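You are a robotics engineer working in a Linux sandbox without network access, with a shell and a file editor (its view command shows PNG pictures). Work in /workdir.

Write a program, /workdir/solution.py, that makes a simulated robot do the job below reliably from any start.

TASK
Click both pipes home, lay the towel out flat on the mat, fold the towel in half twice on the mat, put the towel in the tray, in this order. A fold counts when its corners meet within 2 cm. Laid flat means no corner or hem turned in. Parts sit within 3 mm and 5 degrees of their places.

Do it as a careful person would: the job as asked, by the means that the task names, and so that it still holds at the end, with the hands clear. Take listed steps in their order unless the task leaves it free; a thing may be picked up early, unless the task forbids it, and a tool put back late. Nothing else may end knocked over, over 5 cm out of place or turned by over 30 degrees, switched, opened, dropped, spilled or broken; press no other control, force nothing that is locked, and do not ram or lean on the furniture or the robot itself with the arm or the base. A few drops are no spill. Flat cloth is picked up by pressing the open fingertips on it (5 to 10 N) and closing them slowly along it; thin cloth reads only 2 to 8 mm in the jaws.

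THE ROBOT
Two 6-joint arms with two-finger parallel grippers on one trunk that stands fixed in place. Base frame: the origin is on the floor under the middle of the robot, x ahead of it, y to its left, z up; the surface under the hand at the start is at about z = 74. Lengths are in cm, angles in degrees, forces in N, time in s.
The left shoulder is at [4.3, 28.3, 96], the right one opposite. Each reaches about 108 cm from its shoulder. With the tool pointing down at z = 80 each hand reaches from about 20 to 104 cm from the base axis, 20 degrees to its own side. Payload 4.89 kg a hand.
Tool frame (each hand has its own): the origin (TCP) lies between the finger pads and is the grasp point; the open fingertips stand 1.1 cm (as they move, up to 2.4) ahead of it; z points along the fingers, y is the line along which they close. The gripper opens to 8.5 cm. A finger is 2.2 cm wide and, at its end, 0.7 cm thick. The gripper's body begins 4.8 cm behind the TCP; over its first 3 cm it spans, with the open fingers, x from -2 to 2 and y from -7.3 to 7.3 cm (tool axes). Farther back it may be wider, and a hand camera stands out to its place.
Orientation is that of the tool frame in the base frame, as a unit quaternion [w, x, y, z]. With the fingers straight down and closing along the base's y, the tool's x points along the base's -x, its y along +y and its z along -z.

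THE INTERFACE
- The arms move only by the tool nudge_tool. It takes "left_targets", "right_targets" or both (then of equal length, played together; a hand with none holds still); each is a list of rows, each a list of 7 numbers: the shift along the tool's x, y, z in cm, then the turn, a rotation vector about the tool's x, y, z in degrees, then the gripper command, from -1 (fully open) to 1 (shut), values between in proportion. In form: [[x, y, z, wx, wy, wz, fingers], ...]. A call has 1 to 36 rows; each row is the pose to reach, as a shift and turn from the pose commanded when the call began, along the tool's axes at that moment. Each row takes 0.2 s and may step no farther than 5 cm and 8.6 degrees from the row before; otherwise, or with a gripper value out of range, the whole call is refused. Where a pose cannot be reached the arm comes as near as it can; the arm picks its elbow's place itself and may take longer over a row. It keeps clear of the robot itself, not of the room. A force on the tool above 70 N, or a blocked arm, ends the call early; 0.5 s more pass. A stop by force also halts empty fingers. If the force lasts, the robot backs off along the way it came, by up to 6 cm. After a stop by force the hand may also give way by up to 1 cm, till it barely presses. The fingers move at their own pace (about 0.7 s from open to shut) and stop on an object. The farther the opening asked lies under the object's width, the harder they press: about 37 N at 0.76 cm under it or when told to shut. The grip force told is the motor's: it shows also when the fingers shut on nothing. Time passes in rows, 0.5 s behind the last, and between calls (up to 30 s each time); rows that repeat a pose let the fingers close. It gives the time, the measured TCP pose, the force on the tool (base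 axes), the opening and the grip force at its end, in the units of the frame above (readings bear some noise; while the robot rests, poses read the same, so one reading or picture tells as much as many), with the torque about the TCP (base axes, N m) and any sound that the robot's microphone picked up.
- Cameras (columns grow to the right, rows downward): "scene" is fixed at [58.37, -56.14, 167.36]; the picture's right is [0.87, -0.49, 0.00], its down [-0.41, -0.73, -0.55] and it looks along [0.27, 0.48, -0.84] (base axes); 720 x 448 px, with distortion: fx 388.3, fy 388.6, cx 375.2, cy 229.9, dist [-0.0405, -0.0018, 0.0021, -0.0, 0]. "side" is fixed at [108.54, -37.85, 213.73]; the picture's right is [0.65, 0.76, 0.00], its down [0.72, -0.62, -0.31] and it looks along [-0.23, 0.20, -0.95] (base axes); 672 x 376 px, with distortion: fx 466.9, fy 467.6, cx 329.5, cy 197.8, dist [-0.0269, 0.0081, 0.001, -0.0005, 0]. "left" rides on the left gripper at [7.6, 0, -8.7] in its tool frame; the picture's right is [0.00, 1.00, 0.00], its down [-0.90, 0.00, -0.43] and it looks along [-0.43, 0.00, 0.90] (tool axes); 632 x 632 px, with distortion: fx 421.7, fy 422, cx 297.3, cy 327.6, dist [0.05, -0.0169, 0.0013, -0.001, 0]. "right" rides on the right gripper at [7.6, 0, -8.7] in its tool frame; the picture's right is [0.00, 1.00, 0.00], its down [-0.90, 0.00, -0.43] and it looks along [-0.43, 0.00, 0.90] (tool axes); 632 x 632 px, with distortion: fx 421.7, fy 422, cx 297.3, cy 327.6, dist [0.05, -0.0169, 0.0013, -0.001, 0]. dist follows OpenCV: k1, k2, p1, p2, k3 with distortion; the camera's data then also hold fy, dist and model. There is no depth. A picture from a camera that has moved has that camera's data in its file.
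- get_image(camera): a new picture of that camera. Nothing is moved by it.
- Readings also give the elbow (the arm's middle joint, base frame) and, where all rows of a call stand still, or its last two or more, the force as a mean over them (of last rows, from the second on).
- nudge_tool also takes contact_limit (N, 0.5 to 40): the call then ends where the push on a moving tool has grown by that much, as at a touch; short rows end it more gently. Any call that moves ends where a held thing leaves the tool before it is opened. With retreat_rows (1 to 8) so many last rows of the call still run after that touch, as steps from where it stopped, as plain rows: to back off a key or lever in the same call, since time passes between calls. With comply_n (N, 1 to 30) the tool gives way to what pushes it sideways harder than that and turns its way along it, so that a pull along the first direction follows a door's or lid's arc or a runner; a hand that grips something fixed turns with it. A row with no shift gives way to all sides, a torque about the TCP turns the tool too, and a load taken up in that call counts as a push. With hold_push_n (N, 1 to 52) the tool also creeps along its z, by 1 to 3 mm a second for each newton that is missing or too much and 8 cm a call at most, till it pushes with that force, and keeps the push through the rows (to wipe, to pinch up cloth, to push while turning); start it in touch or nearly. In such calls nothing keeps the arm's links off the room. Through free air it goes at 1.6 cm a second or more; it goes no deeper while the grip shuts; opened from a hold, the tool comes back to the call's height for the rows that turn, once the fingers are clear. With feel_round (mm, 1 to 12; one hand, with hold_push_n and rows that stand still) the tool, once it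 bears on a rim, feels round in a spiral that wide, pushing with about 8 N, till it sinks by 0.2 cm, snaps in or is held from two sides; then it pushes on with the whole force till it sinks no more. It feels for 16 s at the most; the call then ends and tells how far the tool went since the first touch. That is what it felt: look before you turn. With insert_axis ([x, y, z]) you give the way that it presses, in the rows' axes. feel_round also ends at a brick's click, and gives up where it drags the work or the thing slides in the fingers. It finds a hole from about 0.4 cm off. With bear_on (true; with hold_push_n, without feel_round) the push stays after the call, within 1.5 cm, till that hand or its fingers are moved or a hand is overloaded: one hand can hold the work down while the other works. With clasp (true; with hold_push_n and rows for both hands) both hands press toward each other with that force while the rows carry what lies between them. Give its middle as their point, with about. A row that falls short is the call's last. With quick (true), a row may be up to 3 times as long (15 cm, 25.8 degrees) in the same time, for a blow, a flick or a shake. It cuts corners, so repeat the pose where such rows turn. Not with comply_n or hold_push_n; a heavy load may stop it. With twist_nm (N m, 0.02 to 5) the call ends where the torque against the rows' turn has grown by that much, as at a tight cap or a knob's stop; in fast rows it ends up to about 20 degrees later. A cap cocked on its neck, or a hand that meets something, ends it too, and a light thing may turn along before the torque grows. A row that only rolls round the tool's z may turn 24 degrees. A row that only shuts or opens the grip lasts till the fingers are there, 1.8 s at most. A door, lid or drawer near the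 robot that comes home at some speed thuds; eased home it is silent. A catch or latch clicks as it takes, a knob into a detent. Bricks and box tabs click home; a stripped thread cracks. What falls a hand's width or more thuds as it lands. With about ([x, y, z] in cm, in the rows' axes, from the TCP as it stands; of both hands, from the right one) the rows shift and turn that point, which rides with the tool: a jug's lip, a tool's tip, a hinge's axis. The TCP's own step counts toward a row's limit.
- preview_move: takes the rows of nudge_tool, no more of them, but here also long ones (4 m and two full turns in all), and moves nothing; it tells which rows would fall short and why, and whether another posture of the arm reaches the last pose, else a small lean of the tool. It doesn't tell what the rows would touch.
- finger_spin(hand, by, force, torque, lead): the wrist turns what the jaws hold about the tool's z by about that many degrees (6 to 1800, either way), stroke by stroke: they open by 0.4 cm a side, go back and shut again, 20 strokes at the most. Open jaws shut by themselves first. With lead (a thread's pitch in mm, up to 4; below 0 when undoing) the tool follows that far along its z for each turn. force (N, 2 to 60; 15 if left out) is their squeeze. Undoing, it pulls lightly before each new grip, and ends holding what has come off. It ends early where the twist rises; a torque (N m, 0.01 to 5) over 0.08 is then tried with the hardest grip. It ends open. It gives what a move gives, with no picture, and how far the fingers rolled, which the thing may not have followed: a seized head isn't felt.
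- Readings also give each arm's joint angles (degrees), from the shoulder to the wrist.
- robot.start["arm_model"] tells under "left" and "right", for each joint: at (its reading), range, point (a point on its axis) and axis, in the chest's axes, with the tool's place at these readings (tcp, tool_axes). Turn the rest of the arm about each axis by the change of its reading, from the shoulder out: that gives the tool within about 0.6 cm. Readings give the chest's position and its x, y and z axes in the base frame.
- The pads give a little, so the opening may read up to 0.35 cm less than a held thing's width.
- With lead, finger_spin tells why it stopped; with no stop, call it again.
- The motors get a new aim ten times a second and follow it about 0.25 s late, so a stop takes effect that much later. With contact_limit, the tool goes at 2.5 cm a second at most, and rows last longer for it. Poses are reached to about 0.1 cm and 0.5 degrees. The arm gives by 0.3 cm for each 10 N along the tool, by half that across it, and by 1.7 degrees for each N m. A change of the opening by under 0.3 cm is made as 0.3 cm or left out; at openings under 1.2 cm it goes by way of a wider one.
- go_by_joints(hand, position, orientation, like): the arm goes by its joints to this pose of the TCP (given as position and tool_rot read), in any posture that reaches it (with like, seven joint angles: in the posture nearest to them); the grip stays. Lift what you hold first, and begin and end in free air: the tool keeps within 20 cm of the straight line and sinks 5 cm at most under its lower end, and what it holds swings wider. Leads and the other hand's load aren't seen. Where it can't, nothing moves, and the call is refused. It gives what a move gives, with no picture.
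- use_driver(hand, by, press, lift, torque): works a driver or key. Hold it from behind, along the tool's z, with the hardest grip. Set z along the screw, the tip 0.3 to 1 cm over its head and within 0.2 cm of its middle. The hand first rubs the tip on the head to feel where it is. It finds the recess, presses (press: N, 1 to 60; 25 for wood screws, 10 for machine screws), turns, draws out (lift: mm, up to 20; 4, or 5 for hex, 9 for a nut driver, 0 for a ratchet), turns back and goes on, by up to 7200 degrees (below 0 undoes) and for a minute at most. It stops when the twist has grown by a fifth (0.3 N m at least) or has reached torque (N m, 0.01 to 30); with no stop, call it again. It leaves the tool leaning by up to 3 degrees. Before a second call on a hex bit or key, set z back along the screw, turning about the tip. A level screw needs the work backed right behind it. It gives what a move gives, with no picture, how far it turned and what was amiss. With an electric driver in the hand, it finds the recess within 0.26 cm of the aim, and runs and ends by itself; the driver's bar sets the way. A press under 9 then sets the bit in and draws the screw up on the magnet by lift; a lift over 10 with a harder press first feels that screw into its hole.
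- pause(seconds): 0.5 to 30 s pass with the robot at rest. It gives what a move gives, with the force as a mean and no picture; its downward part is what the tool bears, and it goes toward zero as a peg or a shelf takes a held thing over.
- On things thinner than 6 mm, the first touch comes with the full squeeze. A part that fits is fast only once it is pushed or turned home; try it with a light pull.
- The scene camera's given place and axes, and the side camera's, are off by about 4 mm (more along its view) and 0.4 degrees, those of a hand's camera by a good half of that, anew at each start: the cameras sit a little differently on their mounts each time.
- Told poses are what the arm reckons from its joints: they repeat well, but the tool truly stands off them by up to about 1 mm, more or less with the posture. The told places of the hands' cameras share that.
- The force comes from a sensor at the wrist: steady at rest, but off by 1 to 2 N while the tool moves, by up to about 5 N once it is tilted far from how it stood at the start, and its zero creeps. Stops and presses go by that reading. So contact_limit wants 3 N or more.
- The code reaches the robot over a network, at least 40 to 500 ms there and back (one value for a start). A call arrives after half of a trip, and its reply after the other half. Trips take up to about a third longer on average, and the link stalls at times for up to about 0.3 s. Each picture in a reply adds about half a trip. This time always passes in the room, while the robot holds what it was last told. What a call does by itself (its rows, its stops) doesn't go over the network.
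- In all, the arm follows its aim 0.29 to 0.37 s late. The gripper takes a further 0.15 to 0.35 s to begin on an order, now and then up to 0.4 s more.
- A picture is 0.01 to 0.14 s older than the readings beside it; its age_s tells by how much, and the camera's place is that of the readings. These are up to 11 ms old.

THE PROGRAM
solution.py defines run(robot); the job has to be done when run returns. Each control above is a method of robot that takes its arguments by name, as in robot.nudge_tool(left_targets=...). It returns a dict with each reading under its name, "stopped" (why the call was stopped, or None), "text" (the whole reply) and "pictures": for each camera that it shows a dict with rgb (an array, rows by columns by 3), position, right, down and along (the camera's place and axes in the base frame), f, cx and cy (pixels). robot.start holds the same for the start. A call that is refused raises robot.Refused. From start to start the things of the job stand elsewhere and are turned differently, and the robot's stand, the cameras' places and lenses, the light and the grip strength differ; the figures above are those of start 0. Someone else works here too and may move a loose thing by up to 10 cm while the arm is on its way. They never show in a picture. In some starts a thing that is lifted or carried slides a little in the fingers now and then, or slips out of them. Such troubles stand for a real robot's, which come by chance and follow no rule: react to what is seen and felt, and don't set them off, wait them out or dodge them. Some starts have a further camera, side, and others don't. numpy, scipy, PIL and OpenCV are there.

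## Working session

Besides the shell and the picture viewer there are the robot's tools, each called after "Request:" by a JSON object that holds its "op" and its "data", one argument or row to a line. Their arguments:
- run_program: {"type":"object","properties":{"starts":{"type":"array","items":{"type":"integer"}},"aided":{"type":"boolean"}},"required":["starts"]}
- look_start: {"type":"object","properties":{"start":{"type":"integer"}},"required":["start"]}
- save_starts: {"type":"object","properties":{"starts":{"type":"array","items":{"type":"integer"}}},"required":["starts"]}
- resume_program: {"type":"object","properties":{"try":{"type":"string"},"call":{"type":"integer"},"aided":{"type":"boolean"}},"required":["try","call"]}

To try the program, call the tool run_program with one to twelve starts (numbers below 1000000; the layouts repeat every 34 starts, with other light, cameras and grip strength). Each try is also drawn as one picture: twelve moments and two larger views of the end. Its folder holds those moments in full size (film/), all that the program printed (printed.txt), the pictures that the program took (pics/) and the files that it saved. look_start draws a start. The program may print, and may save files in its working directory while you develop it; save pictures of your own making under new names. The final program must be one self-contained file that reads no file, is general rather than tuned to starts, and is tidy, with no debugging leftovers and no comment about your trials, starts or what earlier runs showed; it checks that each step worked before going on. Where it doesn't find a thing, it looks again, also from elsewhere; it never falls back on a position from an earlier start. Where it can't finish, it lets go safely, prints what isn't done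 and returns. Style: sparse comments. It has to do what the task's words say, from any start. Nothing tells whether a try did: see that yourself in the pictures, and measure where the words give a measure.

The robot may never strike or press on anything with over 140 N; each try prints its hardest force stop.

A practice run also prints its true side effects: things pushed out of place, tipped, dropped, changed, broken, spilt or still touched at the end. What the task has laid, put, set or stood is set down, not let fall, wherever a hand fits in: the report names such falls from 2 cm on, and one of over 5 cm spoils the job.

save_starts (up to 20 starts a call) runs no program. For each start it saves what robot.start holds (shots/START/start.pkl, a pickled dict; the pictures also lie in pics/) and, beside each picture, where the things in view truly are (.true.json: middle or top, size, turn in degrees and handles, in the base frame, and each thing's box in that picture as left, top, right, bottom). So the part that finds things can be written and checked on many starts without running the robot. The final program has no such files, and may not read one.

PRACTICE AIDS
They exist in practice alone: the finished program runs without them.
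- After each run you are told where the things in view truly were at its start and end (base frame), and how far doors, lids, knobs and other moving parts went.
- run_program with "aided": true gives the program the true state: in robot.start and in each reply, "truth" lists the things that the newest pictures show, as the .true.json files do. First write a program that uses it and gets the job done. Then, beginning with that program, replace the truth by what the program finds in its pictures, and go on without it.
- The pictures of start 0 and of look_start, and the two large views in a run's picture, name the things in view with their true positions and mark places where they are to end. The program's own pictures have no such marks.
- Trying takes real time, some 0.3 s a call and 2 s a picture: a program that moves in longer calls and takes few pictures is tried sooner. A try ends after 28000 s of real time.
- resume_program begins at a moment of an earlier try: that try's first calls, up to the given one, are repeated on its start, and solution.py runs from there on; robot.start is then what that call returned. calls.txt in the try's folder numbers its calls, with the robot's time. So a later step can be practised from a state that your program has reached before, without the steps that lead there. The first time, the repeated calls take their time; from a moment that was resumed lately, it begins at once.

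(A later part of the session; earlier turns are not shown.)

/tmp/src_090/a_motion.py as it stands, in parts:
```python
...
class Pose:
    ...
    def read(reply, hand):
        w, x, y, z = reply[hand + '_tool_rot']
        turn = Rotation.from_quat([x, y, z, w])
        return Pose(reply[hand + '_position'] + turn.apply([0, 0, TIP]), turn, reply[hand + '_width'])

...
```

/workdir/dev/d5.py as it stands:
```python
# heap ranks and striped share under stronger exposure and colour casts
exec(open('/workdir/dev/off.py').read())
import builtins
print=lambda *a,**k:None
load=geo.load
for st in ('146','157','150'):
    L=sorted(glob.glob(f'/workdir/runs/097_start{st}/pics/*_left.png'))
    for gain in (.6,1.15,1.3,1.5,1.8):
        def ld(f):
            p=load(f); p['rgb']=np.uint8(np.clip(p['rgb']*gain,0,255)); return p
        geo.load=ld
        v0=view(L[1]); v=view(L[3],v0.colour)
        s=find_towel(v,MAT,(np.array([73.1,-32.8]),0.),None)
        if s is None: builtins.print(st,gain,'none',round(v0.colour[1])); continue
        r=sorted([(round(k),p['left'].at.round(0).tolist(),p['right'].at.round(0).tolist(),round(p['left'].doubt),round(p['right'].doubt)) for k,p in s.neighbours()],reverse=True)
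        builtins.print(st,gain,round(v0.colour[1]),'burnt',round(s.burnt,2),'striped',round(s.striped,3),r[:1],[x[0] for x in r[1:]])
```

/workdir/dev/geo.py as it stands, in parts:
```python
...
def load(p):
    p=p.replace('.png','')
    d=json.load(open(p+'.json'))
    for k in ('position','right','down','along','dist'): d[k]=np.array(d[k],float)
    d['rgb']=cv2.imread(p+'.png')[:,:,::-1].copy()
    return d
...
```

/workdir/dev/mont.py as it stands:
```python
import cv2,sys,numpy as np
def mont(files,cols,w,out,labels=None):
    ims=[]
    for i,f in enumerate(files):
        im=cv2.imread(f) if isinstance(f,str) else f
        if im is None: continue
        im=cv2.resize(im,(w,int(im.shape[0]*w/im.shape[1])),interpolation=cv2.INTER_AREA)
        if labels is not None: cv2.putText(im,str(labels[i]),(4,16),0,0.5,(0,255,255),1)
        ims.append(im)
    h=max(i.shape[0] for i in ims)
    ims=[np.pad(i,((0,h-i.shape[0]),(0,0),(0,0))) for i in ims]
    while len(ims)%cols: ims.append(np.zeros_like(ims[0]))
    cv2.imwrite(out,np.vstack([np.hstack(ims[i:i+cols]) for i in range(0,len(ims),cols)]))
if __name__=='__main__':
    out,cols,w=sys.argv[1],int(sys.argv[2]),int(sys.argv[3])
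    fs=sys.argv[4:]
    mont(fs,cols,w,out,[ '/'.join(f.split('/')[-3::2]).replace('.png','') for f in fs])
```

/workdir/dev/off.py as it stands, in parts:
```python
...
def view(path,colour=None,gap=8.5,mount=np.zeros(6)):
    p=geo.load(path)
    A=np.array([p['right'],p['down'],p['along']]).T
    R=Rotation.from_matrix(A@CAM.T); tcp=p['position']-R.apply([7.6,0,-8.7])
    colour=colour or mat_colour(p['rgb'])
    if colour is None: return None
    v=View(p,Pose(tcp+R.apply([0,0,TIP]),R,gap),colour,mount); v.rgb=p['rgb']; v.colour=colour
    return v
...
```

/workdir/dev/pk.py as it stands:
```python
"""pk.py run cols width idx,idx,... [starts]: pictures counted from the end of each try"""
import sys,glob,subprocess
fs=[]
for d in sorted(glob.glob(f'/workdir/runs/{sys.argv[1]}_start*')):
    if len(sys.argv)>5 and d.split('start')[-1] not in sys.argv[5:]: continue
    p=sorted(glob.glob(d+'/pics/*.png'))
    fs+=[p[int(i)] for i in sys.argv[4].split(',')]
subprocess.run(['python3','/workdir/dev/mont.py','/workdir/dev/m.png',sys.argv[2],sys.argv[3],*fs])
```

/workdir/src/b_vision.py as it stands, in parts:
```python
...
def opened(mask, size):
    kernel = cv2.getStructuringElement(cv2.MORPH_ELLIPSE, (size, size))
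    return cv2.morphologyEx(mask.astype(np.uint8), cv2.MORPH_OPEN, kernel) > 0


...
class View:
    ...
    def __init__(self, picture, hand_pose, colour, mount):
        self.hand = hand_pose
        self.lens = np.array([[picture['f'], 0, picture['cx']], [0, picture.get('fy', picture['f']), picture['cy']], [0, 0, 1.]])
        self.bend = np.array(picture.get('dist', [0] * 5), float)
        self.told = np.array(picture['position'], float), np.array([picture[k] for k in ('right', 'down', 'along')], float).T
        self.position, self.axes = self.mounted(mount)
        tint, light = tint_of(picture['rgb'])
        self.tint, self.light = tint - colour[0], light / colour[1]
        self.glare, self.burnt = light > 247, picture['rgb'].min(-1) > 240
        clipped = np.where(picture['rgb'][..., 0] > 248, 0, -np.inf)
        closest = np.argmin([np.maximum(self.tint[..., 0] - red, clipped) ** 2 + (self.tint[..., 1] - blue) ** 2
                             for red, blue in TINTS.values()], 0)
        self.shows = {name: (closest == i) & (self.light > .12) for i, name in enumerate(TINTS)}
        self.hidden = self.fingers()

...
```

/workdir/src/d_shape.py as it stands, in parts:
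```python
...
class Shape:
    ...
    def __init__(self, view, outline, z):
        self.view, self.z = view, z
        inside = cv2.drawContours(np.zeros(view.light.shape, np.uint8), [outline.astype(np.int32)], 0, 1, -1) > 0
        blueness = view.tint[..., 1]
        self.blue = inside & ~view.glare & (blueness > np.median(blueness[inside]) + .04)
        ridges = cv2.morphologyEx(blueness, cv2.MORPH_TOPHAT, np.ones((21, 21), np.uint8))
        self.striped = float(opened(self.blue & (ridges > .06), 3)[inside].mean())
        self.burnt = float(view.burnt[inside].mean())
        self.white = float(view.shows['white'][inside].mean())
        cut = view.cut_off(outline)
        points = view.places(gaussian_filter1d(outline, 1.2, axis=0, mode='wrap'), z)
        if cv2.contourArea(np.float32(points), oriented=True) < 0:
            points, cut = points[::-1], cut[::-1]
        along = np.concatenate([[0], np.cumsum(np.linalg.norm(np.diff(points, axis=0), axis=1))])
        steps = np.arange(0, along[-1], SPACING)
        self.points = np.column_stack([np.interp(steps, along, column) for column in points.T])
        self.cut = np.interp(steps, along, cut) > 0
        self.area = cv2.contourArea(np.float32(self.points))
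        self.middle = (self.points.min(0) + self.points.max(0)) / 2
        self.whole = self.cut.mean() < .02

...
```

```bash
cd /workdir; python3 - <<'EOF'
p='/workdir/src/d_shape.py'; s=open(p).read()
s=s.replace("self.blue = inside & ~view.glare & (blueness > np.median(blueness[inside]) + .04)","bluish = inside & (blueness > np.median(blueness[inside]) + .04)\n        self.blue = bluish & ~view.burnt")
s=s.replace("opened(self.blue & (ridges","opened(bluish & (ridges")
open(p,'w').write(s)
p='/workdir/src/b_vision.py'; s=open(p).read()
s=s.replace("self.glare, self.burnt = light > 247, picture['rgb'].min(-1) > 240","self.burnt = light > 247")
open(p,'w').write(s)
EOF
python3 dev/d5.py; dev/b.sh dev/none.py 1100
```

```text
146 0.6 63 burnt 0.0 striped 0.126 [(32, [67.0, 36.0], [80.0, 20.0], 1, 3)] [10, 0]
146 1.15 119 burnt 0.0 striped 0.126 [(33, [67.0, 36.0], [80.0, 20.0], 1, 4)] [11, 0]
146 1.3 135 burnt 0.1 striped 0.125 [(33, [67.0, 36.0], [80.0, 20.0], 1, 3)] [11, 0]
146 1.5 156 burnt 0.44 striped 0.113 [(33, [67.0, 36.0], [80.0, 20.0], 1, 2)] [16, 3]
146 1.8 none 187
157 0.6 94 burnt 0.0 striped 0.124 [(-8, [67.0, 36.0], [80.0, 21.0], 1, 32)] [-27, -38]
157 1.15 179 burnt 0.63 striped 0.107 [(33, [67.0, 36.0], [80.0, 21.0], 1, 3)] [23, 17]
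157 1.3 202 burnt 0.84 striped 0.004 [(33, [67.0, 36.0], [80.0, 21.0], 1, 3)] [26, 17]
157 1.5 225 burnt 0.94 striped 0.003 [(34, [67.0, 36.0], [80.0, 21.0], 1, 2)] [25, 20, 16]
157 1.8 244 burnt 1.0 striped 0.021 [(5, [65.0, 35.0], [80.0, 21.0], 8, 1)] [-19]
150 0.6 64 burnt 0.0 striped 0.12 [(34, [66.0, 37.0], [80.0, 21.0], 1, 2)] [12, -1]
150 1.15 121 burnt 0.0 striped 0.12 [(34, [66.0, 37.0], [80.0, 21.0], 1, 2)] [11, -2]
150 1.3 137 burnt 0.0 striped 0.12 [(34, [66.0, 37.0], [80.0, 21.0], 1, 2)] [11, -2]
150 1.5 158 burnt 0.28 striped 0.114 [(34, [66.0, 37.0], [80.0, 21.0], 1, 2)] [12, -1]
150 1.8 189 burnt 0.68 striped 0.186 [(34, [66.0, 37.0], [80.0, 21.0], 1, 3)] [22, 15]
```

Request:
{"op": "run_program", "data": {
  "starts": [155,156,157,158,159,160,161,162,163,164,165,166],
  "aided": true
}}

```text
start 155: the program ran to its end; ended at 306 s after 152 calls; force stops 0; side effects: none; picture: runs/098_start155/film.png
truly, at the start (base frame, cm): overflow pipe middle [94.8, -23.2, 76.6], turned -174.0 degrees; overflow pipe middle [95.6, -30.2, 76.6], turned -174.0 degrees; towel middle [77.6, 34.7, 75.7], its own corners [[74.4, 43.0, 74.1], [81.9, 38.4, 74.1], [79.9, 20.9, 74.5], [66.4, 36.3, 74.2]], 32% lying open; mat top [79.0, 1.7, 74.3], turned -90.0 degrees; wet tray top [73.1, -32.8, 74.4], turned -90.0 degrees
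truly, at the end (base frame, cm): overflow pipe middle [87.1, -28.0, 76.4], turned -173.0 degrees; overflow pipe middle [87.0, -38.0, 76.4], turned -174.0 degrees; towel middle [73.5, -33.2, 75.0], its own corners [[79.4, -40.8, 74.5], [79.4, -40.8, 74.7], [79.1, -41.0, 75.2], [79.6, -40.7, 74.5]], 25% lying open; mat top [79.0, 1.7, 74.3], turned -90.0 degrees; wet tray top [73.2, -33.0, 74.4], turned -90.0 degrees; tray middle [76.0, -33.0, 75.4], turned -90.0 degrees; pipe holder middle [95.2, -26.7, 74.8], turned -84.0 degrees

start 156: the program ran to its end; ended at 293 s after 160 calls; force stops 0; side effects: none; picture: runs/098_start156/film.png
truly, at the start (base frame, cm): overflow pipe middle [95.2, -25.3, 76.6], turned -160.0 degrees; overflow pipe middle [97.6, -31.9, 76.6], turned -160.0 degrees; towel middle [77.6, 34.7, 75.7], its own corners [[74.4, 43.0, 74.1], [81.9, 38.4, 74.1], [79.9, 20.9, 74.5], [66.4, 36.3, 74.2]], 32% lying open; mat top [79.0, 1.7, 74.3], turned -90.0 degrees; wet tray top [73.1, -32.8, 74.4], turned -90.0 degrees
truly, at the end (base frame, cm): overflow pipe middle [87.0, -27.9, 76.4], turned -160.0 degrees; overflow pipe middle [87.0, -37.9, 76.4], turned -160.0 degrees; towel middle [73.8, -33.4, 74.8], its own corners [[80.3, -40.8, 74.7], [79.9, -40.9, 74.8], [79.7, -40.9, 75.0], [80.2, -40.7, 74.5]], 26% lying open; mat top [79.0, 1.7, 74.3], turned -90.0 degrees; wet tray top [73.2, -32.9, 74.4], turned -90.0 degrees; tray middle [76.0, -32.9, 75.4], turned -90.0 degrees; pipe holder middle [96.4, -28.6, 74.8], turned -70.0 degrees

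start 157: the program ran to its end; ended at 292 s after 148 calls; force stops 0; side effects: none; picture: runs/098_start157/film.png
truly, at the start (base frame, cm): overflow pipe middle [96.7, -26.7, 76.6], turned 170.0 degrees; overflow pipe middle [95.5, -33.6, 76.6], turned 170.0 degrees; towel middle [77.6, 34.7, 75.7], its own corners [[74.4, 43.0, 74.1], [81.9, 38.4, 74.1], [79.9, 20.9, 74.5], [66.4, 36.3, 74.2]], 32% lying open; mat top [79.0, 1.7, 74.3], turned -90.0 degrees; wet tray top [73.1, -32.8, 74.4], turned -90.0 degrees
truly, at the end (base frame, cm): overflow pipe middle [87.0, -28.0, 76.4], turned 169.0 degrees; overflow pipe middle [86.9, -38.0, 76.4], turned 170.0 degrees; towel middle [73.1, -33.4, 75.0], its own corners [[79.1, -39.5, 74.7], [79.7, -40.4, 75.2], [79.2, -40.2, 77.6], [79.2, -40.5, 74.5]], 26% lying open; mat top [79.0, 1.7, 74.3], turned -90.0 degrees; wet tray top [73.1, -32.9, 74.4], turned -90.0 degrees; tray middle [76.0, -33.0, 75.4], turned -90.0 degrees; pipe holder middle [96.1, -30.2, 74.8], turned -100.0 degrees

start 158: the program ran to its end; ended at 371 s after 183 calls; force stops 0; side effects: none; picture: runs/098_start158/film.png
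truly, at the start (base frame, cm): overflow pipe middle [95.6, -23.0, 76.6], turned 169.0 degrees; overflow pipe middle [94.3, -29.9, 76.6], turned 169.0 degrees; towel middle [77.6, 34.7, 75.7], its own corners [[74.4, 43.0, 74.1], [81.9, 38.4, 74.1], [79.9, 20.9, 74.5], [66.4, 36.3, 74.2]], 32% lying open; mat top [79.0, 1.7, 74.3], turned -90.0 degrees; wet tray top [73.1, -32.8, 74.4], turned -90.0 degrees
truly, at the end (base frame, cm): overflow pipe middle [87.0, -27.7, 76.4], turned 169.0 degrees; overflow pipe middle [87.0, -37.7, 76.4], turned 169.0 degrees; towel middle [73.0, -33.0, 75.0], its own corners [[78.5, -40.2, 74.5], [79.2, -40.4, 74.5], [79.0, -40.6, 75.0], [78.7, -39.8, 74.5]], 25% lying open; mat top [79.0, 1.7, 74.3], turned -90.0 degrees; wet tray top [73.2, -32.7, 74.4], turned -90.0 degrees; tray middle [76.0, -32.7, 75.4], turned -90.0 degrees; pipe holder middle [95.0, -26.4, 74.8], turned -101.0 degrees

start 159: the program ran to its end; ended at 289 s after 150 calls; force stops 0; side effects: none; picture: runs/098_start159/film.png
truly, at the start (base frame, cm): overflow pipe middle [96.9, -27.3, 76.6], turned 174.0 degrees; overflow pipe middle [96.2, -34.2, 76.6], turned 174.0 degrees; towel middle [77.6, 34.7, 75.7], its own corners [[74.4, 43.0, 74.1], [81.9, 38.4, 74.1], [79.9, 20.9, 74.5], [66.4, 36.3, 74.2]], 32% lying open; mat top [79.0, 1.7, 74.3], turned -90.0 degrees; wet tray top [73.1, -32.8, 74.4], turned -90.0 degrees; tray middle [76.0, -32.8, 75.4], turned -90.0 degrees; pipe holder middle [96.5, -30.8, 74.8], turned -96.0 degrees
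truly, at the end (base frame, cm): overflow pipe middle [87.0, -27.8, 76.4], turned 169.0 degrees; overflow pipe middle [87.0, -37.8, 76.4], turned 174.0 degrees; towel middle [73.9, -32.8, 74.8], its own corners [[79.8, -40.6, 75.0], [80.1, -40.2, 75.2], [79.5, -40.0, 75.9], [79.8, -40.6, 74.6]], 26% lying open; mat top [79.0, 1.7, 74.3], turned -90.0 degrees; wet tray top [73.1, -32.8, 74.4], turned -90.0 degrees; tray middle [76.0, -32.8, 75.4], turned -90.0 degrees; pipe holder middle [96.5, -30.8, 74.8], turned -96.0 degrees; leaflet middle [112.4, -33.7, 87.3], turned -85.0 degrees

start 160: the program ran to its end; ended at 295 s after 147 calls; force stops 0; side effects: none; picture: runs/098_start160/film.png
truly, at the start (base frame, cm): overflow pipe middle [96.4, -26.4, 76.6], turned -170.0 degrees; overflow pipe middle [97.6, -33.3, 76.6], turned -170.0 degrees; towel middle [77.6, 34.7, 75.7], its own corners [[74.4, 43.0, 74.1], [81.9, 38.4, 74.1], [79.9, 20.9, 74.5], [66.4, 36.3, 74.2]], 32% lying open; mat top [79.0, 1.7, 74.3], turned -90.0 degrees; wet tray top [73.1, -32.8, 74.4], turned -90.0 degrees; tray middle [76.0, -32.8, 75.4], turned -90.0 degrees
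truly, at the end (base frame, cm): overflow pipe middle [87.0, -27.8, 76.4], turned -170.0 degrees; overflow pipe middle [87.0, -37.8, 76.4], turned -170.0 degrees; towel middle [73.1, -33.1, 74.9], its own corners [[79.0, -40.5, 74.7], [79.8, -40.6, 74.8], [79.1, -40.6, 75.1], [79.0, -40.5, 74.5]], 26% lying open; mat top [79.0, 1.7, 74.3], turned -90.0 degrees; wet tray top [73.2, -32.8, 74.4], turned -90.0 degrees; tray middle [76.0, -32.8, 75.4], turned -90.0 degrees; pipe holder middle [97.0, -29.8, 74.8], turned -80.0 degrees

start 161: the program ran to its end; ended at 250 s after 138 calls; force stops 0; side effects: none; picture: runs/098_start161/film.png
truly, at the start (base frame, cm): overflow pipe middle [95.9, -26.1, 76.6], turned 174.0 degrees; overflow pipe middle [95.2, -33.0, 76.6], turned 174.0 degrees; towel middle [77.6, 34.7, 75.7], its own corners [[74.4, 43.0, 74.1], [81.9, 38.4, 74.1], [79.9, 20.9, 74.5], [66.4, 36.3, 74.2]], 32% lying open; mat top [79.0, 1.7, 74.3], turned -90.0 degrees; wet tray top [73.1, -32.8, 74.4], turned -90.0 degrees; tray middle [76.0, -32.8, 75.4], turned -90.0 degrees; pipe holder middle [95.6, -29.6, 74.8], turned -96.0 degrees
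truly, at the end (base frame, cm): overflow pipe middle [87.0, -27.8, 76.4], turned 174.0 degrees; overflow pipe middle [87.0, -37.8, 76.4], turned 174.0 degrees; towel middle [73.6, -32.4, 74.9], its own corners [[79.0, -40.3, 74.7], [79.3, -40.0, 75.5], [79.4, -39.8, 75.6], [78.8, -40.4, 74.5]], 26% lying open; mat top [79.0, 1.7, 74.3], turned -90.0 degrees; wet tray top [73.2, -32.8, 74.4], turned -90.0 degrees; tray middle [76.0, -32.8, 75.4], turned -90.0 degrees; pipe holder middle [95.6, -29.6, 74.8], turned -96.0 degrees

start 162: the program ran to its end; ended at 314 s after 146 calls; force stops 0; side effects: none; picture: runs/098_start162/film.png
truly, at the start (base frame, cm): overflow pipe middle [96.4, -25.9, 76.6], turned 173.0 degrees; overflow pipe middle [95.6, -32.8, 76.6], turned 173.0 degrees; towel middle [77.6, 34.7, 75.7], its own corners [[74.4, 43.0, 74.1], [81.9, 38.4, 74.1], [79.9, 20.9, 74.5], [66.4, 36.3, 74.2]], 32% lying open; mat top [79.0, 1.7, 74.3], turned -90.0 degrees; wet tray top [73.1, -32.8, 74.4], turned -90.0 degrees; tray middle [76.0, -32.8, 75.4], turned -90.0 degrees
truly, at the end (base frame, cm): overflow pipe middle [87.0, -27.8, 76.4], turned 173.0 degrees; overflow pipe middle [87.0, -37.8, 76.4], turned 173.0 degrees; towel middle [73.2, -33.0, 74.9], its own corners [[78.4, -40.9, 74.5], [79.5, -40.9, 74.6], [78.9, -40.9, 74.8], [78.7, -40.4, 74.5]], 26% lying open; mat top [79.0, 1.7, 74.3], turned -90.0 degrees; wet tray top [73.1, -32.8, 74.4], turned -90.0 degrees; tray middle [76.0, -32.8, 75.4], turned -90.0 degrees; pipe holder middle [96.0, -29.3, 74.8], turned -97.0 degrees

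start 163: the program ran to its end; ended at 267 s after 147 calls; force stops 0; side effects: none; picture: runs/098_start163/film.png
truly, at the start (base frame, cm): overflow pipe middle [95.1, -23.8, 76.6], turned -180.0 degrees; overflow pipe middle [95.2, -30.8, 76.6], turned -180.0 degrees; towel middle [77.6, 34.7, 75.7], its own corners [[74.4, 43.0, 74.1], [81.9, 38.4, 74.1], [79.9, 20.9, 74.5], [66.4, 36.3, 74.2]], 32% lying open; mat top [79.0, 1.7, 74.3], turned -90.0 degrees; wet tray top [73.1, -32.8, 74.4], turned -90.0 degrees; tray middle [76.0, -32.8, 75.4], turned -90.0 degrees
truly, at the end (base frame, cm): overflow pipe middle [87.1, -27.7, 76.4], turned -179.0 degrees; overflow pipe middle [87.1, -37.7, 76.4], turned -180.0 degrees; towel middle [73.3, -33.2, 74.9], its own corners [[79.3, -40.5, 74.7], [79.8, -40.5, 74.8], [79.4, -40.6, 75.0], [79.3, -40.6, 74.5]], 25% lying open; mat top [79.0, 1.7, 74.3], turned -90.0 degrees; wet tray top [73.3, -32.8, 74.4], turned -90.0 degrees; tray middle [76.1, -32.8, 75.4], turned -90.0 degrees; pipe holder middle [95.2, -27.3, 74.8], turned -90.0 degrees

start 164: the program ran to its end; ended at 288 s after 152 calls; force stops 0; side effects: none; picture: runs/098_start164/film.png
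truly, at the start (base frame, cm): overflow pipe middle [94.9, -30.5, 76.6], turned -177.0 degrees; overflow pipe middle [95.3, -37.5, 76.6], turned -177.0 degrees; towel middle [77.6, 34.7, 75.7], its own corners [[74.4, 43.0, 74.1], [81.9, 38.4, 74.1], [79.9, 20.9, 74.5], [66.4, 36.3, 74.2]], 32% lying open; mat top [79.0, 1.7, 74.3], turned -90.0 degrees; wet tray top [73.1, -32.8, 74.4], turned -90.0 degrees; tray middle [76.0, -32.8, 75.4], turned -90.0 degrees; pipe holder middle [95.1, -34.0, 74.8], turned -87.0 degrees
truly, at the end (base frame, cm): overflow pipe middle [87.0, -27.8, 76.4], turned -171.0 degrees; overflow pipe middle [87.0, -37.8, 76.4], turned -176.0 degrees; towel middle [73.3, -33.1, 74.9], its own corners [[79.1, -40.6, 74.8], [79.6, -40.8, 75.2], [79.3, -40.7, 75.7], [79.0, -40.5, 74.5]], 26% lying open; mat top [79.0, 1.7, 74.3], turned -90.0 degrees; wet tray top [73.2, -32.8, 74.4], turned -90.0 degrees; tray middle [76.0, -32.8, 75.4], turned -90.0 degrees; pipe holder middle [95.1, -34.0, 74.8], turned -87.0 degrees

start 165: the program ran to its end; ended at 454 s after 209 calls; force stops 0; side effects: none; picture: runs/098_start165/film.png
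truly, at the start (base frame, cm): overflow pipe middle [94.7, -25.6, 76.6], turned -178.0 degrees; overflow pipe middle [94.9, -32.6, 76.6], turned -178.0 degrees; towel middle [77.6, 34.7, 75.7], its own corners [[74.4, 43.0, 74.1], [81.9, 38.4, 74.1], [79.9, 20.9, 74.5], [66.4, 36.4, 74.2]], 32% lying open; mat top [79.0, 1.7, 74.3], turned -90.0 degrees; wet tray top [73.2, -32.8, 74.4], turned -90.0 degrees; tray middle [76.0, -32.8, 75.4], turned -90.0 degrees; pipe holder middle [94.8, -29.1, 74.8], turned -88.0 degrees
truly, at the end (base frame, cm): overflow pipe middle [87.0, -27.8, 76.4], turned -178.0 degrees; overflow pipe middle [87.0, -37.8, 76.4], turned -178.0 degrees; towel middle [73.8, -32.1, 75.0], its own corners [[79.6, -39.9, 74.9], [79.4, -39.9, 75.6], [79.3, -39.7, 76.5], [79.4, -39.7, 74.5]], 25% lying open; mat top [79.0, 1.7, 74.3], turned -90.0 degrees; wet tray top [73.2, -32.8, 74.4], turned -90.0 degrees; tray middle [76.0, -32.8, 75.4], turned -90.0 degrees; pipe holder middle [94.8, -29.1, 74.8], turned -88.0 degrees; leaflet middle [111.9, -23.0, 87.3], turned -93.0 degrees

start 166: the program ran to its end; ended at 435 s after 218 calls; force stops 0; side effects: none; picture: runs/098_start166/film.png
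truly, at the start (base frame, cm): overflow pipe middle [97.6, -29.1, 76.6], turned 172.0 degrees; overflow pipe middle [96.7, -36.0, 76.6], turned 172.0 degrees; towel middle [77.6, 34.7, 75.7], its own corners [[74.4, 43.0, 74.1], [81.9, 38.4, 74.1], [79.9, 20.9, 74.5], [66.4, 36.3, 74.2]], 32% lying open; mat top [79.0, 1.7, 74.3], turned -90.0 degrees; wet tray top [73.1, -32.8, 74.4], turned -90.0 degrees
truly, at the end (base frame, cm): overflow pipe middle [87.0, -27.8, 76.4], turned 170.0 degrees; overflow pipe middle [87.0, -37.8, 76.4], turned 172.0 degrees; towel middle [73.2, -32.5, 74.9], its own corners [[78.8, -40.0, 75.0], [79.3, -39.8, 75.9], [79.4, -39.8, 76.2], [78.7, -39.5, 75.0]], 26% lying open; mat top [79.0, 1.7, 74.3], turned -90.0 degrees; wet tray top [73.1, -32.8, 74.4], turned -90.0 degrees; tray middle [76.0, -32.8, 75.4], turned -90.0 degrees; pipe holder middle [97.2, -32.5, 74.8], turned -98.0 degrees
```

```bash
cd /workdir; python3 dev/pk.py 098 4 380 -1 157 165 159 166 >/dev/null; cp dev/m.png /tmp/m1.png; python3 dev/s2.py 098 | cut -c1-330; for s in 158 165 166; do echo == $s; grep -E "^(#|measure|NOT|   NOT|span|lies| corner)" runs/098_start$s/log.txt | grep -v "shift\|line\|basin" | cut -c1-170; done
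```

```text
155 pre [-0.2  0.3] droop 0.0/0.5 w0.23/0.23 grip [ 0.0  0.3 -0.1] e0.3@12.2 SQ 0.7 L 14.2 [ 0.1 -0.2  0.2] [0.2 0.3 0.3] [0.0 0.4 0.5] st[0.5 0.1] top [-0.1 -0. ] -2 1.0 w0.81 grip [-0.4 -0.3  0.2]
156 pre [-0.3  0.3] droop -0.2/0.6 w0.24/0.24 grip [-0.2  0.0  0.0] e-0.25@12.2 SQ 0.8 L 14.9 [ 0.0 -0.3  0.3] [-0.4  0.1  0.4] [-0.6  0.0  0.6] st[0.5 0.1] top [-0.  -0.1] -4 1.0 w0.72 grip [-0.4  0.0  0.2]
157 pre [0.0 0.4] droop 0.3/0.8 w0.29/0.29 grip [ 0.2  0.2 -0.2] e0.0@12.2 SQ 0.9 L 13.7 [-0.1 -0.4  0.2] [ 0.7 -0.2  0.1] [0.6 0.0 0.5] st[0.4 0.1] top [ 0. -0.] 0 1.0 w0.88 grip [-0.2 -0.4  0.3]
158 lay out 1 rank 43 area 755 across [26. pre [-0.3  0.2] droop -0.1/0.7 w0.23/0.23 grip [-0.3  0.1  0.0] e0.0@12.2 SQ 1.1 L 13.4 [-0.1 -0.4  0.1] [0.7 0.2 0.3] [0.8 0.1 0.6] st[0.5 0.2] top [-0.2  0.2] 0 1.0 w0.76 grip [-0.1 -0.3  0.3]
159 pre [0.0 0.6] droop 0.3/0.5 w0.23/0.23 grip [-0.1  0.3 -0.1] e1.15@12.2 e-0.2@11.05 SQ 1.3 L 14.3 [ 0.1 -0.3  0.2] [0.1 0.6 0.4] [-1.0  0.4  0.5] st[0.4 0.1] top [-0.1  0.4] 0 1.0 w0.8 grip [-0.6  1.4  1.7]
160 pre [0.2 0.5] droop -0.2/0.4 w0.27/0.27 grip [ 0.4  0.2 -0.2] e0.0@12.2 SQ 1.1 L 13.6 [-0.1 -0.3  0.3] [0.8 0.3 0.3] [0.4 0.5 0.6] st[0.6 0.1] top [0.  0.3] 0 1.0 w0.76 grip [-0.5 -0.2  0.1]
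161 pre [-0.4  0.1] droop -0.3/0.4 w0.25/0.25 grip [-0.1  0.0 -0.1] e0.45@12.2 SQ 1.0 L 13.8 [ 0.1 -0.2  0.2] [0.5 0.7 0.3] [0.3 0.7 0.5] st[0.5 0.1] top [0.3 0.3] -2 1.0 w0.79 grip [ 1.2  1.1 -0.2]
162 pre [0.3 0.6] droop 0.1/0.7 w0.24/0.24 grip [ 0.3  0.4 -0.2] e0.25@12.2 SQ 1.2 L 13.7 [ 0.0 -0.3  0.2] [1.1 0.1 0.1] [0.5 0.5 0.7] st[0.5 0.1] top [0.1 0.2] -2 1.0 w0.77 grip [-0.6 -0.4  0.6]
163 pre [-0.2  0.3] droop 0.1/0.4 w0.28/0.28 grip [ 0.0  0.2 -0.1] e0.55@12.2 SQ 0.9 L 13.9 [ 0.3 -0.3  0.3] [0.7 0.4 0.3] [0.5 0.5 0.5] st[0.6 0.1] top [0.1 0.2] 0 1.0 w0.76 grip [-0.4 -0.1  0.2]
164 pre [-0.6  0.3] droop -0.2/0.8 w0.23/0.23 grip [-0.3  0.1  0.0] e0.65@12.2 SQ 1.0 L 13.9 [ 0.1 -0.2  0.2] [0.6 0.6 0.3] [0.6 0.6 0.6] st[0.7 0.1] top [0.2 0.4] 0 1.0 w0.82 grip [-0.3  1.7  0.9]
165 lay out 1 rank 47 area 830 across [29. pre [-0.9  0.2] droop -0.2/0.6 w0.28/0.28 grip [-0.5  0.0  0.1] e1.1@12.2 e-0.15@11.1 SQ 1.3 L 14.2 [ 0.4 -0.2  0.8] [0.3 0.7 0.8] [0.3 0.7 1.0] st[0.4 0.2] top [0.  0.6] 4 1.0 w0.96 grip [-0.4  1.7  1.8]
166 lay out 1 rank 49 area 777 across [26. lay out 2 rank 46 area 851 across [-30 pre [0.1 0.1] droop 0.4/1.1 w0.23/0.23 grip [ 0.0  0.1 -0.1] e0.62@12.2 SQ 1.3 L 13.7 [ 0.1 -0.3  0.5] [1.0 0.7 0.4] [0.6 0.6 0.7] st[0.9 0.1] top [-0.1  0.8] 0 1.0 w0.73 grip [ 0.7  1.2 -0.1]
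== 158
measure [[66.4, 44.9], [68.8, 24.1], [78.4, 20.5], [87.0, 42.1]] sides [20.9 10.3 23.3 20.8] diag 27.2 25.6 strays [7.9 1.7] area 274
# lay out 0 rank 30 area 274 across [10. 22.]
 corner right [80.4 20.8] (array([80.1, 21.2]), 85, {'left': np.float64(12.200000000000001), 'right': np.float64(9.1)})
 corner left [66.8 36.3] (array([66.8, 36.4]), 26, {'left': np.float64(3.8000000000000003), 'right': np.float64(10.5)})
 corner left [66.8 36.4] (array([67. , 36.1]), 27, {'left': np.float64(14.200000000000001), 'right': np.float64(11.600000000000001)})
span 22.1
measure [[65.7, 15.2], [65.6, -11.6], [94.0, -11.0], [94.3, 15.2]] sides [26.8 28.4 26.2 28.6] diag 38.6 39.2 strays [1.5 2.3] area 755
# lay out 1 rank 43 area 755 across [26. 29.]
 corner left [66.1 16.7] (array([65.9, 16.8]), -20, {'left': np.float64(16.900000000000002), 'right': np.float64(19.0)})
 corner right [ 65.3 -11.5] (array([ 64.9, -11.2]), 3, {'left': 29.0, 'right': np.float64(16.3)})
span 20.4
measure [[65.4, 15.7], [65.6, -13.0], [94.6, -11.4], [94.2, 17.5]] sides [28.7 29.1 28.9 28.9] diag 39.9 41.8 strays [0.7 0.4] area 830
measure [[65.0, 16.4], [65.7, -12.8], [95.2, -12.1], [94.3, 17.2]] sides [29.3 29.5 29.3 29.3] diag 41.5 41.5 strays [0.3 0.2] area 861
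measure [[65.0, 16.4], [65.7, -12.8], [95.2, -12.1], [94.3, 17.2]] sides [29.3 29.5 29.3 29.3] diag 41.5 41.5 strays [0.3 0.2] area 861
lies_as [(0, 16), (0, 16)]
measure [[62.9, 6.6], [63.1, -8.0], [92.7, -8.0], [92.5, 6.7]] sides [14.6 29.6 14.7 29.5] diag 33.1 32.9 strays [0.4 0.2] area 434
# brink (array([57.86432266,  1.65955555]), array([ 0.99999917, -0.00130053]))
lies_as [(0, 33), (0, 33)]
measure [[58.6, 6.7], [58.6, -8.0], [85.5, -8.2], [85.4, 6.5]] sides [14.7 26.9 14.7 26.8] diag 30.7 30.5 strays [0.4 0.1] area 394
measure [[58.6, 6.7], [58.6, -8.0], [85.5, -8.2], [85.4, 6.5]] sides [14.7 26.9 14.7 26.8] diag 30.7 30.5 strays [0.4 0.1] area 394
measure [[58.6, 6.7], [58.6, -8.0], [85.5, -8.2], [85.4, 6.5]] sides [14.7 26.9 14.7 26.8] diag 30.7 30.5 strays [0.4 0.1] area 394
# excess 0.0 radius 12.2 back 12.2
measure [[71.7, 6.9], [71.8, -8.0], [86.5, -8.1], [86.4, 6.8]] sides [14.9 14.8 14.9 14.7] diag 21.0 20.8 strays [0.5 0.2] area 219
# top [-0.2  0.2] 0 1.0
lies_as [(0, 42), (0, 35)]
# in tray [0. 0.] 1.0
== 165
measure [[66.1, 45.2], [68.4, 24.5], [78.1, 20.6], [86.5, 42.5]] sides [20.8 10.5 23.4 20.5] diag 27.3 25.5 strays [7.8 1.7] area 276
# lay out 0 rank 31 area 276 across [10. 22.]
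 corner right [79.9 21.1] (array([80.2, 21.2]), 86, {'left': np.float64(12.3), 'right': np.float64(9.3)})
 corner left [66.4 36.7] (array([66.4, 36.5]), 26, {'left': np.float64(4.0), 'right': np.float64(10.700000000000001)})
 corner left [66.4 36.5] (array([66.5, 36.7]), 20, {'left': np.float64(14.4), 'right': np.float64(11.9)})
span 20.9
measure [[64.7, 15.8], [65.4, -12.7], [93.1, -11.8], [94.1, 17.4]] sides [28.5 27.8 29.2 29.4] diag 39.6 41.6 strays [2.  0.6] area 813
measure [[64.3, 16.6], [64.9, -12.5], [92.9, -11.5], [94.1, 17.2]] sides [29.1 28.  28.7 29.8] diag 40.1 41.6 strays [1.9 0.4] area 826
measure [[64.0, 17.2], [64.5, -12.1], [92.6, -11.2], [93.7, 17.4]] sides [29.3 28.2 28.7 29.7] diag 40.3 41.5 strays [1.9 0.4] area 830
measure [[64.0, 17.2], [64.5, -12.1], [92.6, -11.2], [93.7, 17.4]] sides [29.3 28.2 28.7 29.7] diag 40.3 41.5 strays [1.9 0.4] area 830
# lay out 1 rank 47 area 830 across [29. 29.]
 corner left [64.5 17.6] (array([64.4, 17.7]), -15, {'left': np.float64(16.0), 'right': np.float64(4.3)})
 corner right [ 64.  -11.8] (array([61.5, -9.2]), -6, {'left': 29.0, 'right': np.float64(13.100000000000001)})
 corner right [61.5 -9.2] (array([61.4, -9.4]), 6, {'left': 29.0, 'right': np.float64(16.6)})
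span 20.7
measure [[64.8, 16.5], [65.8, -10.2], [93.3, -11.6], [94.8, 17.1]] sides [26.8 27.5 28.7 30. ] diag 40.0 39.8 strays [1.5 2.5] area 797
measure [[65.7, 16.5], [66.3, -10.2], [93.2, -11.6], [95.2, 17.5]] sides [26.7 27.  29.2 29.5] diag 39.3 40.1 strays [1.2 2.3] area 796
measure [[65.4, 16.9], [65.6, -11.5], [93.9, -12.2], [94.9, 17.0]] sides [28.4 28.2 29.2 29.5] diag 40.7 40.9 strays [0.5 0.8] area 836
measure [[65.4, 16.9], [65.6, -11.5], [93.9, -12.2], [94.9, 17.0]] sides [28.4 28.2 29.2 29.5] diag 40.7 40.9 strays [0.5 0.8] area 836
lies_as [(0, 17), (0, 17)]
measure [[62.5, 6.9], [62.1, -7.7], [92.2, -7.7], [91.6, 7.1]] sides [14.6 30.1 14.8 29.1] diag 33.1 32.9 strays [0.4 0.3] area 434
# brink (array([57.65949249,  2.29810596]), array([0.99998599, 0.00528996]))
lies_as [(0, 33), (0, 33)]
measure [[58.4, 6.7], [58.5, -8.0], [85.6, -7.2], [84.7, 7.4]] sides [14.7 27.1 14.6 26.3] diag 30.5 30.5 strays [0.3 0.2] area 392
measure [[58.4, 6.7], [58.5, -8.0], [85.6, -7.2], [84.7, 7.4]] sides [14.7 27.1 14.6 26.3] diag 30.5 30.5 strays [0.3 0.2] area 392
measure [[58.4, 6.7], [58.5, -8.0], [85.6, -7.2], [84.7, 7.4]] sides [14.7 27.1 14.6 26.3] diag 30.5 30.5 strays [0.3 0.2] area 392
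# excess 1.1 radius 12.2 back 12.2
# excess -0.15 radius 11.1 back 11.1
measure [[70.5, 7.3], [70.8, -7.5], [85.6, -7.2], [85.0, 8.1]] sides [14.8 14.8 15.3 14.5] diag 20.9 21.0 strays [0.4 0.2] area 220
# top [0.  0.6] 4 1.0
lies_as [(0, 42), (0, 26)]
# in tray [0.5 0.8] 1.0
== 166
measure [[65.9, 46.2], [68.2, 24.5], [77.8, 20.4], [86.5, 41.7]] sides [21.8 10.4 23.  21.1] diag 28.4 25.1 strays [9.  1.8] area 275
# lay out 0 rank 32 area 275 across [ 9. 22.]
 corner right [79.9 21. ] (array([79.9, 21.1]), 85, {'left': np.float64(12.3), 'right': np.float64(9.200000000000001)})
 corner left [66.3 36.4] (array([66.2, 36.4]), 26, {'left': np.float64(3.8000000000000003), 'right': np.float64(10.5)})
 corner left [66.2 36.4] (array([66.3, 36.3]), 27, {'left': np.float64(14.4), 'right': np.float64(11.600000000000001)})
span 20.5
measure [[65.3, 16.2], [65.3, -13.2], [94.0, -11.3], [94.0, 13.0]] sides [29.4 28.8 24.3 28.9] diag 39.8 38.8 strays [1.  3.7] area 777
# lay out 1 rank 49 area 777 across [26. 30.]
 corner left [65.8 16.4] (array([65.6, 16.7]), -7, {'left': np.float64(16.1), 'right': np.float64(19.700000000000003)})
 corner right [ 65.5 -12.7] (array([ 64. , -11.1]), -6, {'left': 29.0, 'right': np.float64(15.5)})
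 corner right [ 64.  -11.1] (array([ 64. , -11.1]), -6, {'left': 29.0, 'right': np.float64(16.900000000000002)})
span 20.5
measure [[64.2, 15.9], [65.7, -11.9], [93.1, -10.0], [91.9, 19.8]] sides [27.8 27.4 29.8 28. ] diag 38.8 41.1 strays [2.1 0.4] area 788
measure [[63.3, 16.7], [65.2, -12.0], [94.3, -11.2], [92.8, 18.6]] sides [28.8 29.1 29.8 29.6] diag 41.7 41.2 strays [2.  0.2] area 851
measure [[63.5, 17.0], [65.1, -11.4], [94.3, -10.9], [93.1, 18.9]] sides [28.5 29.2 29.8 29.7] diag 41.6 41.3 strays [1.6 0.1] area 851
measure [[63.5, 17.0], [65.1, -11.4], [94.3, -10.9], [93.1, 18.9]] sides [28.5 29.2 29.8 29.7] diag 41.6 41.3 strays [1.6 0.1] area 851
# lay out 2 rank 46 area 851 across [-30.  27.]
 corner right [65.  -9.8] (array([65.4, -9.8]), -8, {'left': 29.0, 'right': np.float64(16.2)})
 corner left [63.7 17.2] (array([63. , 16.5]), 3, {'left': np.float64(14.4), 'right': 29.0})
span 21.6
measure [[64.3, 15.3], [65.3, -13.9], [94.0, -13.2], [93.8, 16.1]] sides [29.2 28.7 29.4 29.6] diag 41.2 41.4 strays [0.5 0.7] area 852
measure [[64.3, 15.3], [65.3, -13.9], [94.0, -13.2], [93.8, 16.1]] sides [29.2 28.7 29.4 29.6] diag 41.2 41.4 strays [0.5 0.7] area 852
lies_as [(0, 17), (0, 17)]
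measure [[62.3, 6.8], [62.6, -8.0], [92.4, -8.1], [91.9, 6.6]] sides [14.8 29.8 14.7 29.6] diag 33.6 32.7 strays [0.3 0.3] area 438
# brink (array([57.43262482,  5.22551012]), array([0.99999869, 0.0016336 ]))
lies_as [(0, 33), (0, 33)]
measure [[58.2, 6.9], [58.3, -7.9], [84.7, -8.5], [84.6, 6.2]] sides [14.8 26.5 14.7 26.4] diag 30.7 29.9 strays [0.2 0.2] area 391
measure [[58.2, 6.9], [58.3, -7.9], [84.7, -8.5], [84.6, 6.2]] sides [14.8 26.5 14.7 26.4] diag 30.7 29.9 strays [0.2 0.2] area 391
measure [[58.2, 6.9], [58.3, -7.9], [84.7, -8.5], [84.6, 6.2]] sides [14.8 26.5 14.7 26.4] diag 30.7 29.9 strays [0.2 0.2] area 391
# excess 0.62 radius 12.2 back 12.2
measure [[70.8, 7.0], [70.8, -8.0], [85.6, -8.4], [85.5, 7.2]] sides [15.  14.7 15.6 14.7] diag 21.3 21.1 strays [0.9 0.1] area 224
# top [-0.1  0.8] 0 1.0
lies_as [(0, 42), (0, 36)]
# in tray [0.1 0.5] 1.0
```

View /tmp/m1.png

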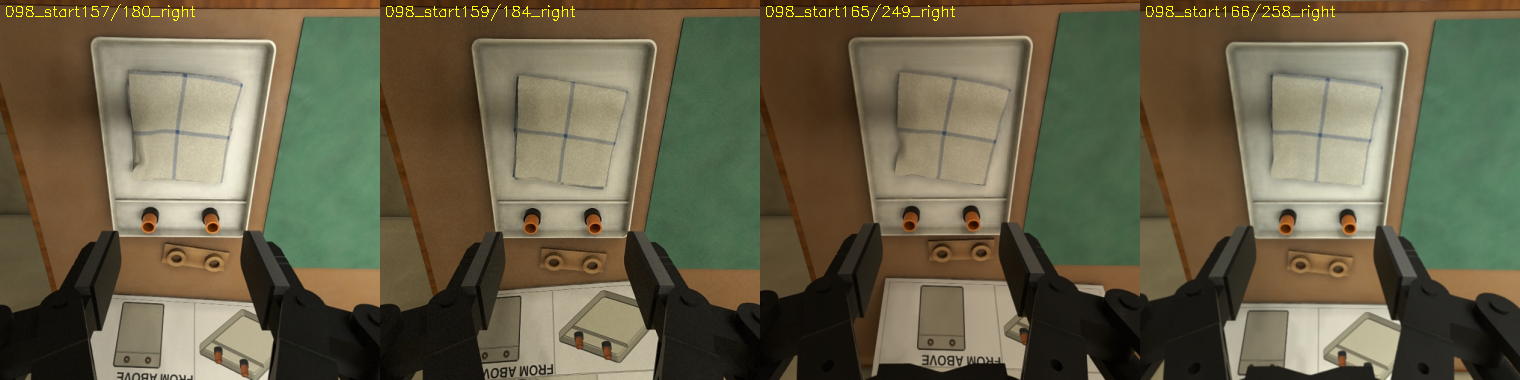

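```bash
cd /workdir; python3 - <<'EOF'
from PIL import Image, ImageDraw
import glob, json
W=300
im=Image.new('RGB',(6*W,3*W))
for r,s in enumerate(['158','165','166']):
    p=sorted(glob.glob(f'/workdir/runs/098_start{s}/pics/*.png'))
    k=[i for i,f in enumerate(p) if 'left' in f][4]
    c=0
    for f in p[k+1:]:
        j=json.load(open(f[:-4]+'.json'))
        if j['position'][2]>112 and c<6:
            t=Image.open(f).convert('RGB').crop((110,50,480,420)).resize((W,W),Image.LANCZOS); ImageDraw.Draw(t).text((3,3),s+' '+f.split('/')[-1],fill=(255,255,0)); im.paste(t,(c*W,r*W)); c+=1
im.save('/workdir/dev/m.png')
EOF
for s in 165 166; do grep "TRUTH.*towel" runs/098_start$s/log.txt | sed 's/.*towel//' | cut -c1-175 | sed -n '4,16p'; echo; done
```

```text
 ([[93.9, 17.1, 74.7], [92.6, -8.5, 75.9], [64.5, -12.1, 74.4], [66.7, 16.0, 74.4]], 'top', 75.9, 'D', [25.7, 28.4, 28.2, 27.2, 41.4, 35.7])
 ([[93.9, 17.1, 74.7], [92.5, -8.6, 75.8], [64.2, -12.0, 74.4], [65.3, 17.0, 74.4]], 'top', 76.1, 'D', [25.8, 28.5, 29.0, 28.6, 41.6, 37.4])
 ([[93.6, 17.3, 74.7], [92.3, -8.7, 75.4], [63.8, -11.6, 74.4], [64.4, 17.5, 74.5]], 'top', 76.1, 'D', [26.0, 28.7, 29.1, 29.2, 41.5, 38.3])
 ([[92.1, 18.4, 74.7], [90.4, -10.5, 74.4], [61.2, -9.1, 74.4], [64.9, 16.4, 75.3]], 'top', 76.3, 'D', [29.0, 29.2, 25.8, 27.3, 41.4, 37.1])
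 ([[94.4, 17.0, 74.7], [92.2, -12.3, 74.5], [65.7, -13.0, 74.4], [65.8, 16.0, 74.4]], 'top', 76.5, 'D', [29.4, 26.5, 29.0, 28.6, 41.5, 38.7])
 ([[95.2, 17.5, 74.7], [92.8, -11.8, 74.4], [65.7, -12.8, 74.4], [66.5, 15.9, 74.4]], 'top', 76.3, 'D', [29.4, 27.1, 28.7, 28.7, 42.3, 38.2])
 ([[95.2, 17.1, 74.7], [93.7, -12.4, 74.4], [65.1, -12.6, 74.4], [65.8, 16.8, 74.4]], 'top', 75.7, 'D', [29.5, 28.6, 29.4, 29.4, 42.3, 40.4])
 ([[92.1, -7.8, 75.2], [62.7, -7.7, 74.6], [61.8, -7.5, 74.4], [91.7, -7.5, 74.4]], 'top', 75.6, 'D', [29.4, 0.9, 29.9, 0.9, 30.3, 29.0])
 ([[85.5, -7.4, 75.2], [56.2, -8.1, 74.2], [55.5, -7.9, 73.4], [85.1, -7.1, 74.4]], 'top', 75.2, 'D', [29.3, 1.1, 29.6, 0.9, 30.1, 28.9])
 ([[85.5, -7.4, 75.2], [56.5, -7.8, 75.3], [56.0, -7.8, 75.4], [85.1, -7.1, 74.4]], 'top', 75.9, 'D', [29.0, 0.5, 29.1, 0.9, 29.5, 28.6])
 ([[85.4, -7.4, 75.2], [72.5, -6.9, 87.5], [72.4, -6.9, 88.1], [85.0, -7.2, 74.4]], 'top', 88.3, 'D', [17.8, 0.6, 18.6, 0.9, 18.3, 18.1])
 ([[85.4, -7.5, 74.9], [84.2, -6.5, 77.3], [84.2, -6.5, 78.0], [85.1, -7.3, 74.4]], 'top', 78.2, 'D', [2.9, 0.7, 3.8, 0.6, 3.5, 3.1])
 ([[85.4, -7.5, 75.1], [72.6, -6.8, 86.4], [72.5, -6.8, 87.0], [85.0, -7.3, 74.4]], 'top', 87.2, 'D', [17.1, 0.6, 17.8, 0.8, 17.6, 17.3])

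 ([[91.5, 17.3, 74.8], [94.2, -11.1, 74.4], [65.4, -12.8, 74.4], [65.8, 16.6, 74.4]], 'top', 77.4, 'D', [28.5, 28.9, 29.4, 25.7, 39.8, 39.7])
 ([[91.6, 17.3, 74.7], [93.5, -11.0, 74.4], [64.0, -11.2, 74.4], [66.1, 14.7, 74.4]], 'top', 77.7, 'D', [28.4, 29.5, 26.0, 25.6, 39.7, 37.6])
 ([[92.1, 19.3, 74.8], [93.2, -9.9, 74.4], [66.3, -7.7, 74.4], [64.6, 16.3, 74.4]], 'top', 76.3, 'D', [29.2, 27.0, 24.1, 27.7, 37.3, 38.8])
 ([[93.0, 18.7, 74.7], [94.4, -10.9, 74.4], [66.0, -8.2, 74.4], [63.5, 17.0, 74.4]], 'top', 76.1, 'D', [29.6, 28.5, 25.3, 29.6, 38.1, 41.6])
 ([[93.3, 19.0, 74.7], [94.4, -10.7, 74.4], [65.6, -8.5, 74.4], [63.7, 17.3, 74.4]], 'top', 75.9, 'D', [29.7, 28.9, 25.9, 29.7, 39.0, 41.6])
 ([[92.8, 18.9, 74.7], [94.1, -10.8, 74.4], [65.7, -6.9, 75.1], [63.2, 16.4, 74.4]], 'top', 76.6, 'D', [29.7, 28.7, 23.4, 29.7, 37.4, 41.2])
 ([[93.8, 16.2, 74.7], [93.9, -13.3, 74.6], [64.6, -13.5, 75.0], [64.7, 15.3, 74.4]], 'top', 75.1, 'D', [29.5, 29.3, 28.8, 29.1, 41.7, 40.9])
 ([[92.1, -7.9, 75.6], [62.8, -7.8, 74.7], [62.9, -7.7, 74.4], [92.0, -7.5, 75.3]], 'top', 75.6, 'D', [29.3, 0.3, 29.1, 0.5, 29.2, 29.2])
 ([[84.6, -8.3, 75.6], [55.3, -7.6, 73.6], [55.8, -7.5, 72.9], [84.5, -7.9, 75.3]], 'top', 75.6, 'D', [29.4, 0.9, 28.8, 0.5, 28.9, 29.3])
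 ([[84.6, -8.3, 75.6], [56.2, -7.4, 75.4], [56.2, -7.3, 75.3], [84.5, -7.9, 75.3]], 'top', 76.1, 'D', [28.4, 0.1, 28.3, 0.5, 28.4, 28.3])
 ([[84.6, -8.3, 75.7], [71.8, -7.3, 87.5], [71.7, -7.2, 87.7], [84.4, -7.9, 75.3]], 'top', 87.9, 'D', [17.4, 0.2, 17.8, 0.6, 17.7, 17.5])
 ([[84.6, -8.4, 75.1], [83.3, -7.3, 77.4], [83.2, -7.2, 77.6], [84.6, -8.0, 74.7]], 'top', 77.7, 'D', [2.9, 0.2, 3.3, 0.6, 3.1, 3.1])
 ([[84.6, -8.4, 75.1], [85.5, -7.4, 75.0], [85.1, -7.5, 75.3], [84.5, -8.1, 74.6]], 'top', 76.3, 'D', [1.3, 0.5, 1.1, 0.6, 1.0, 1.3])
```

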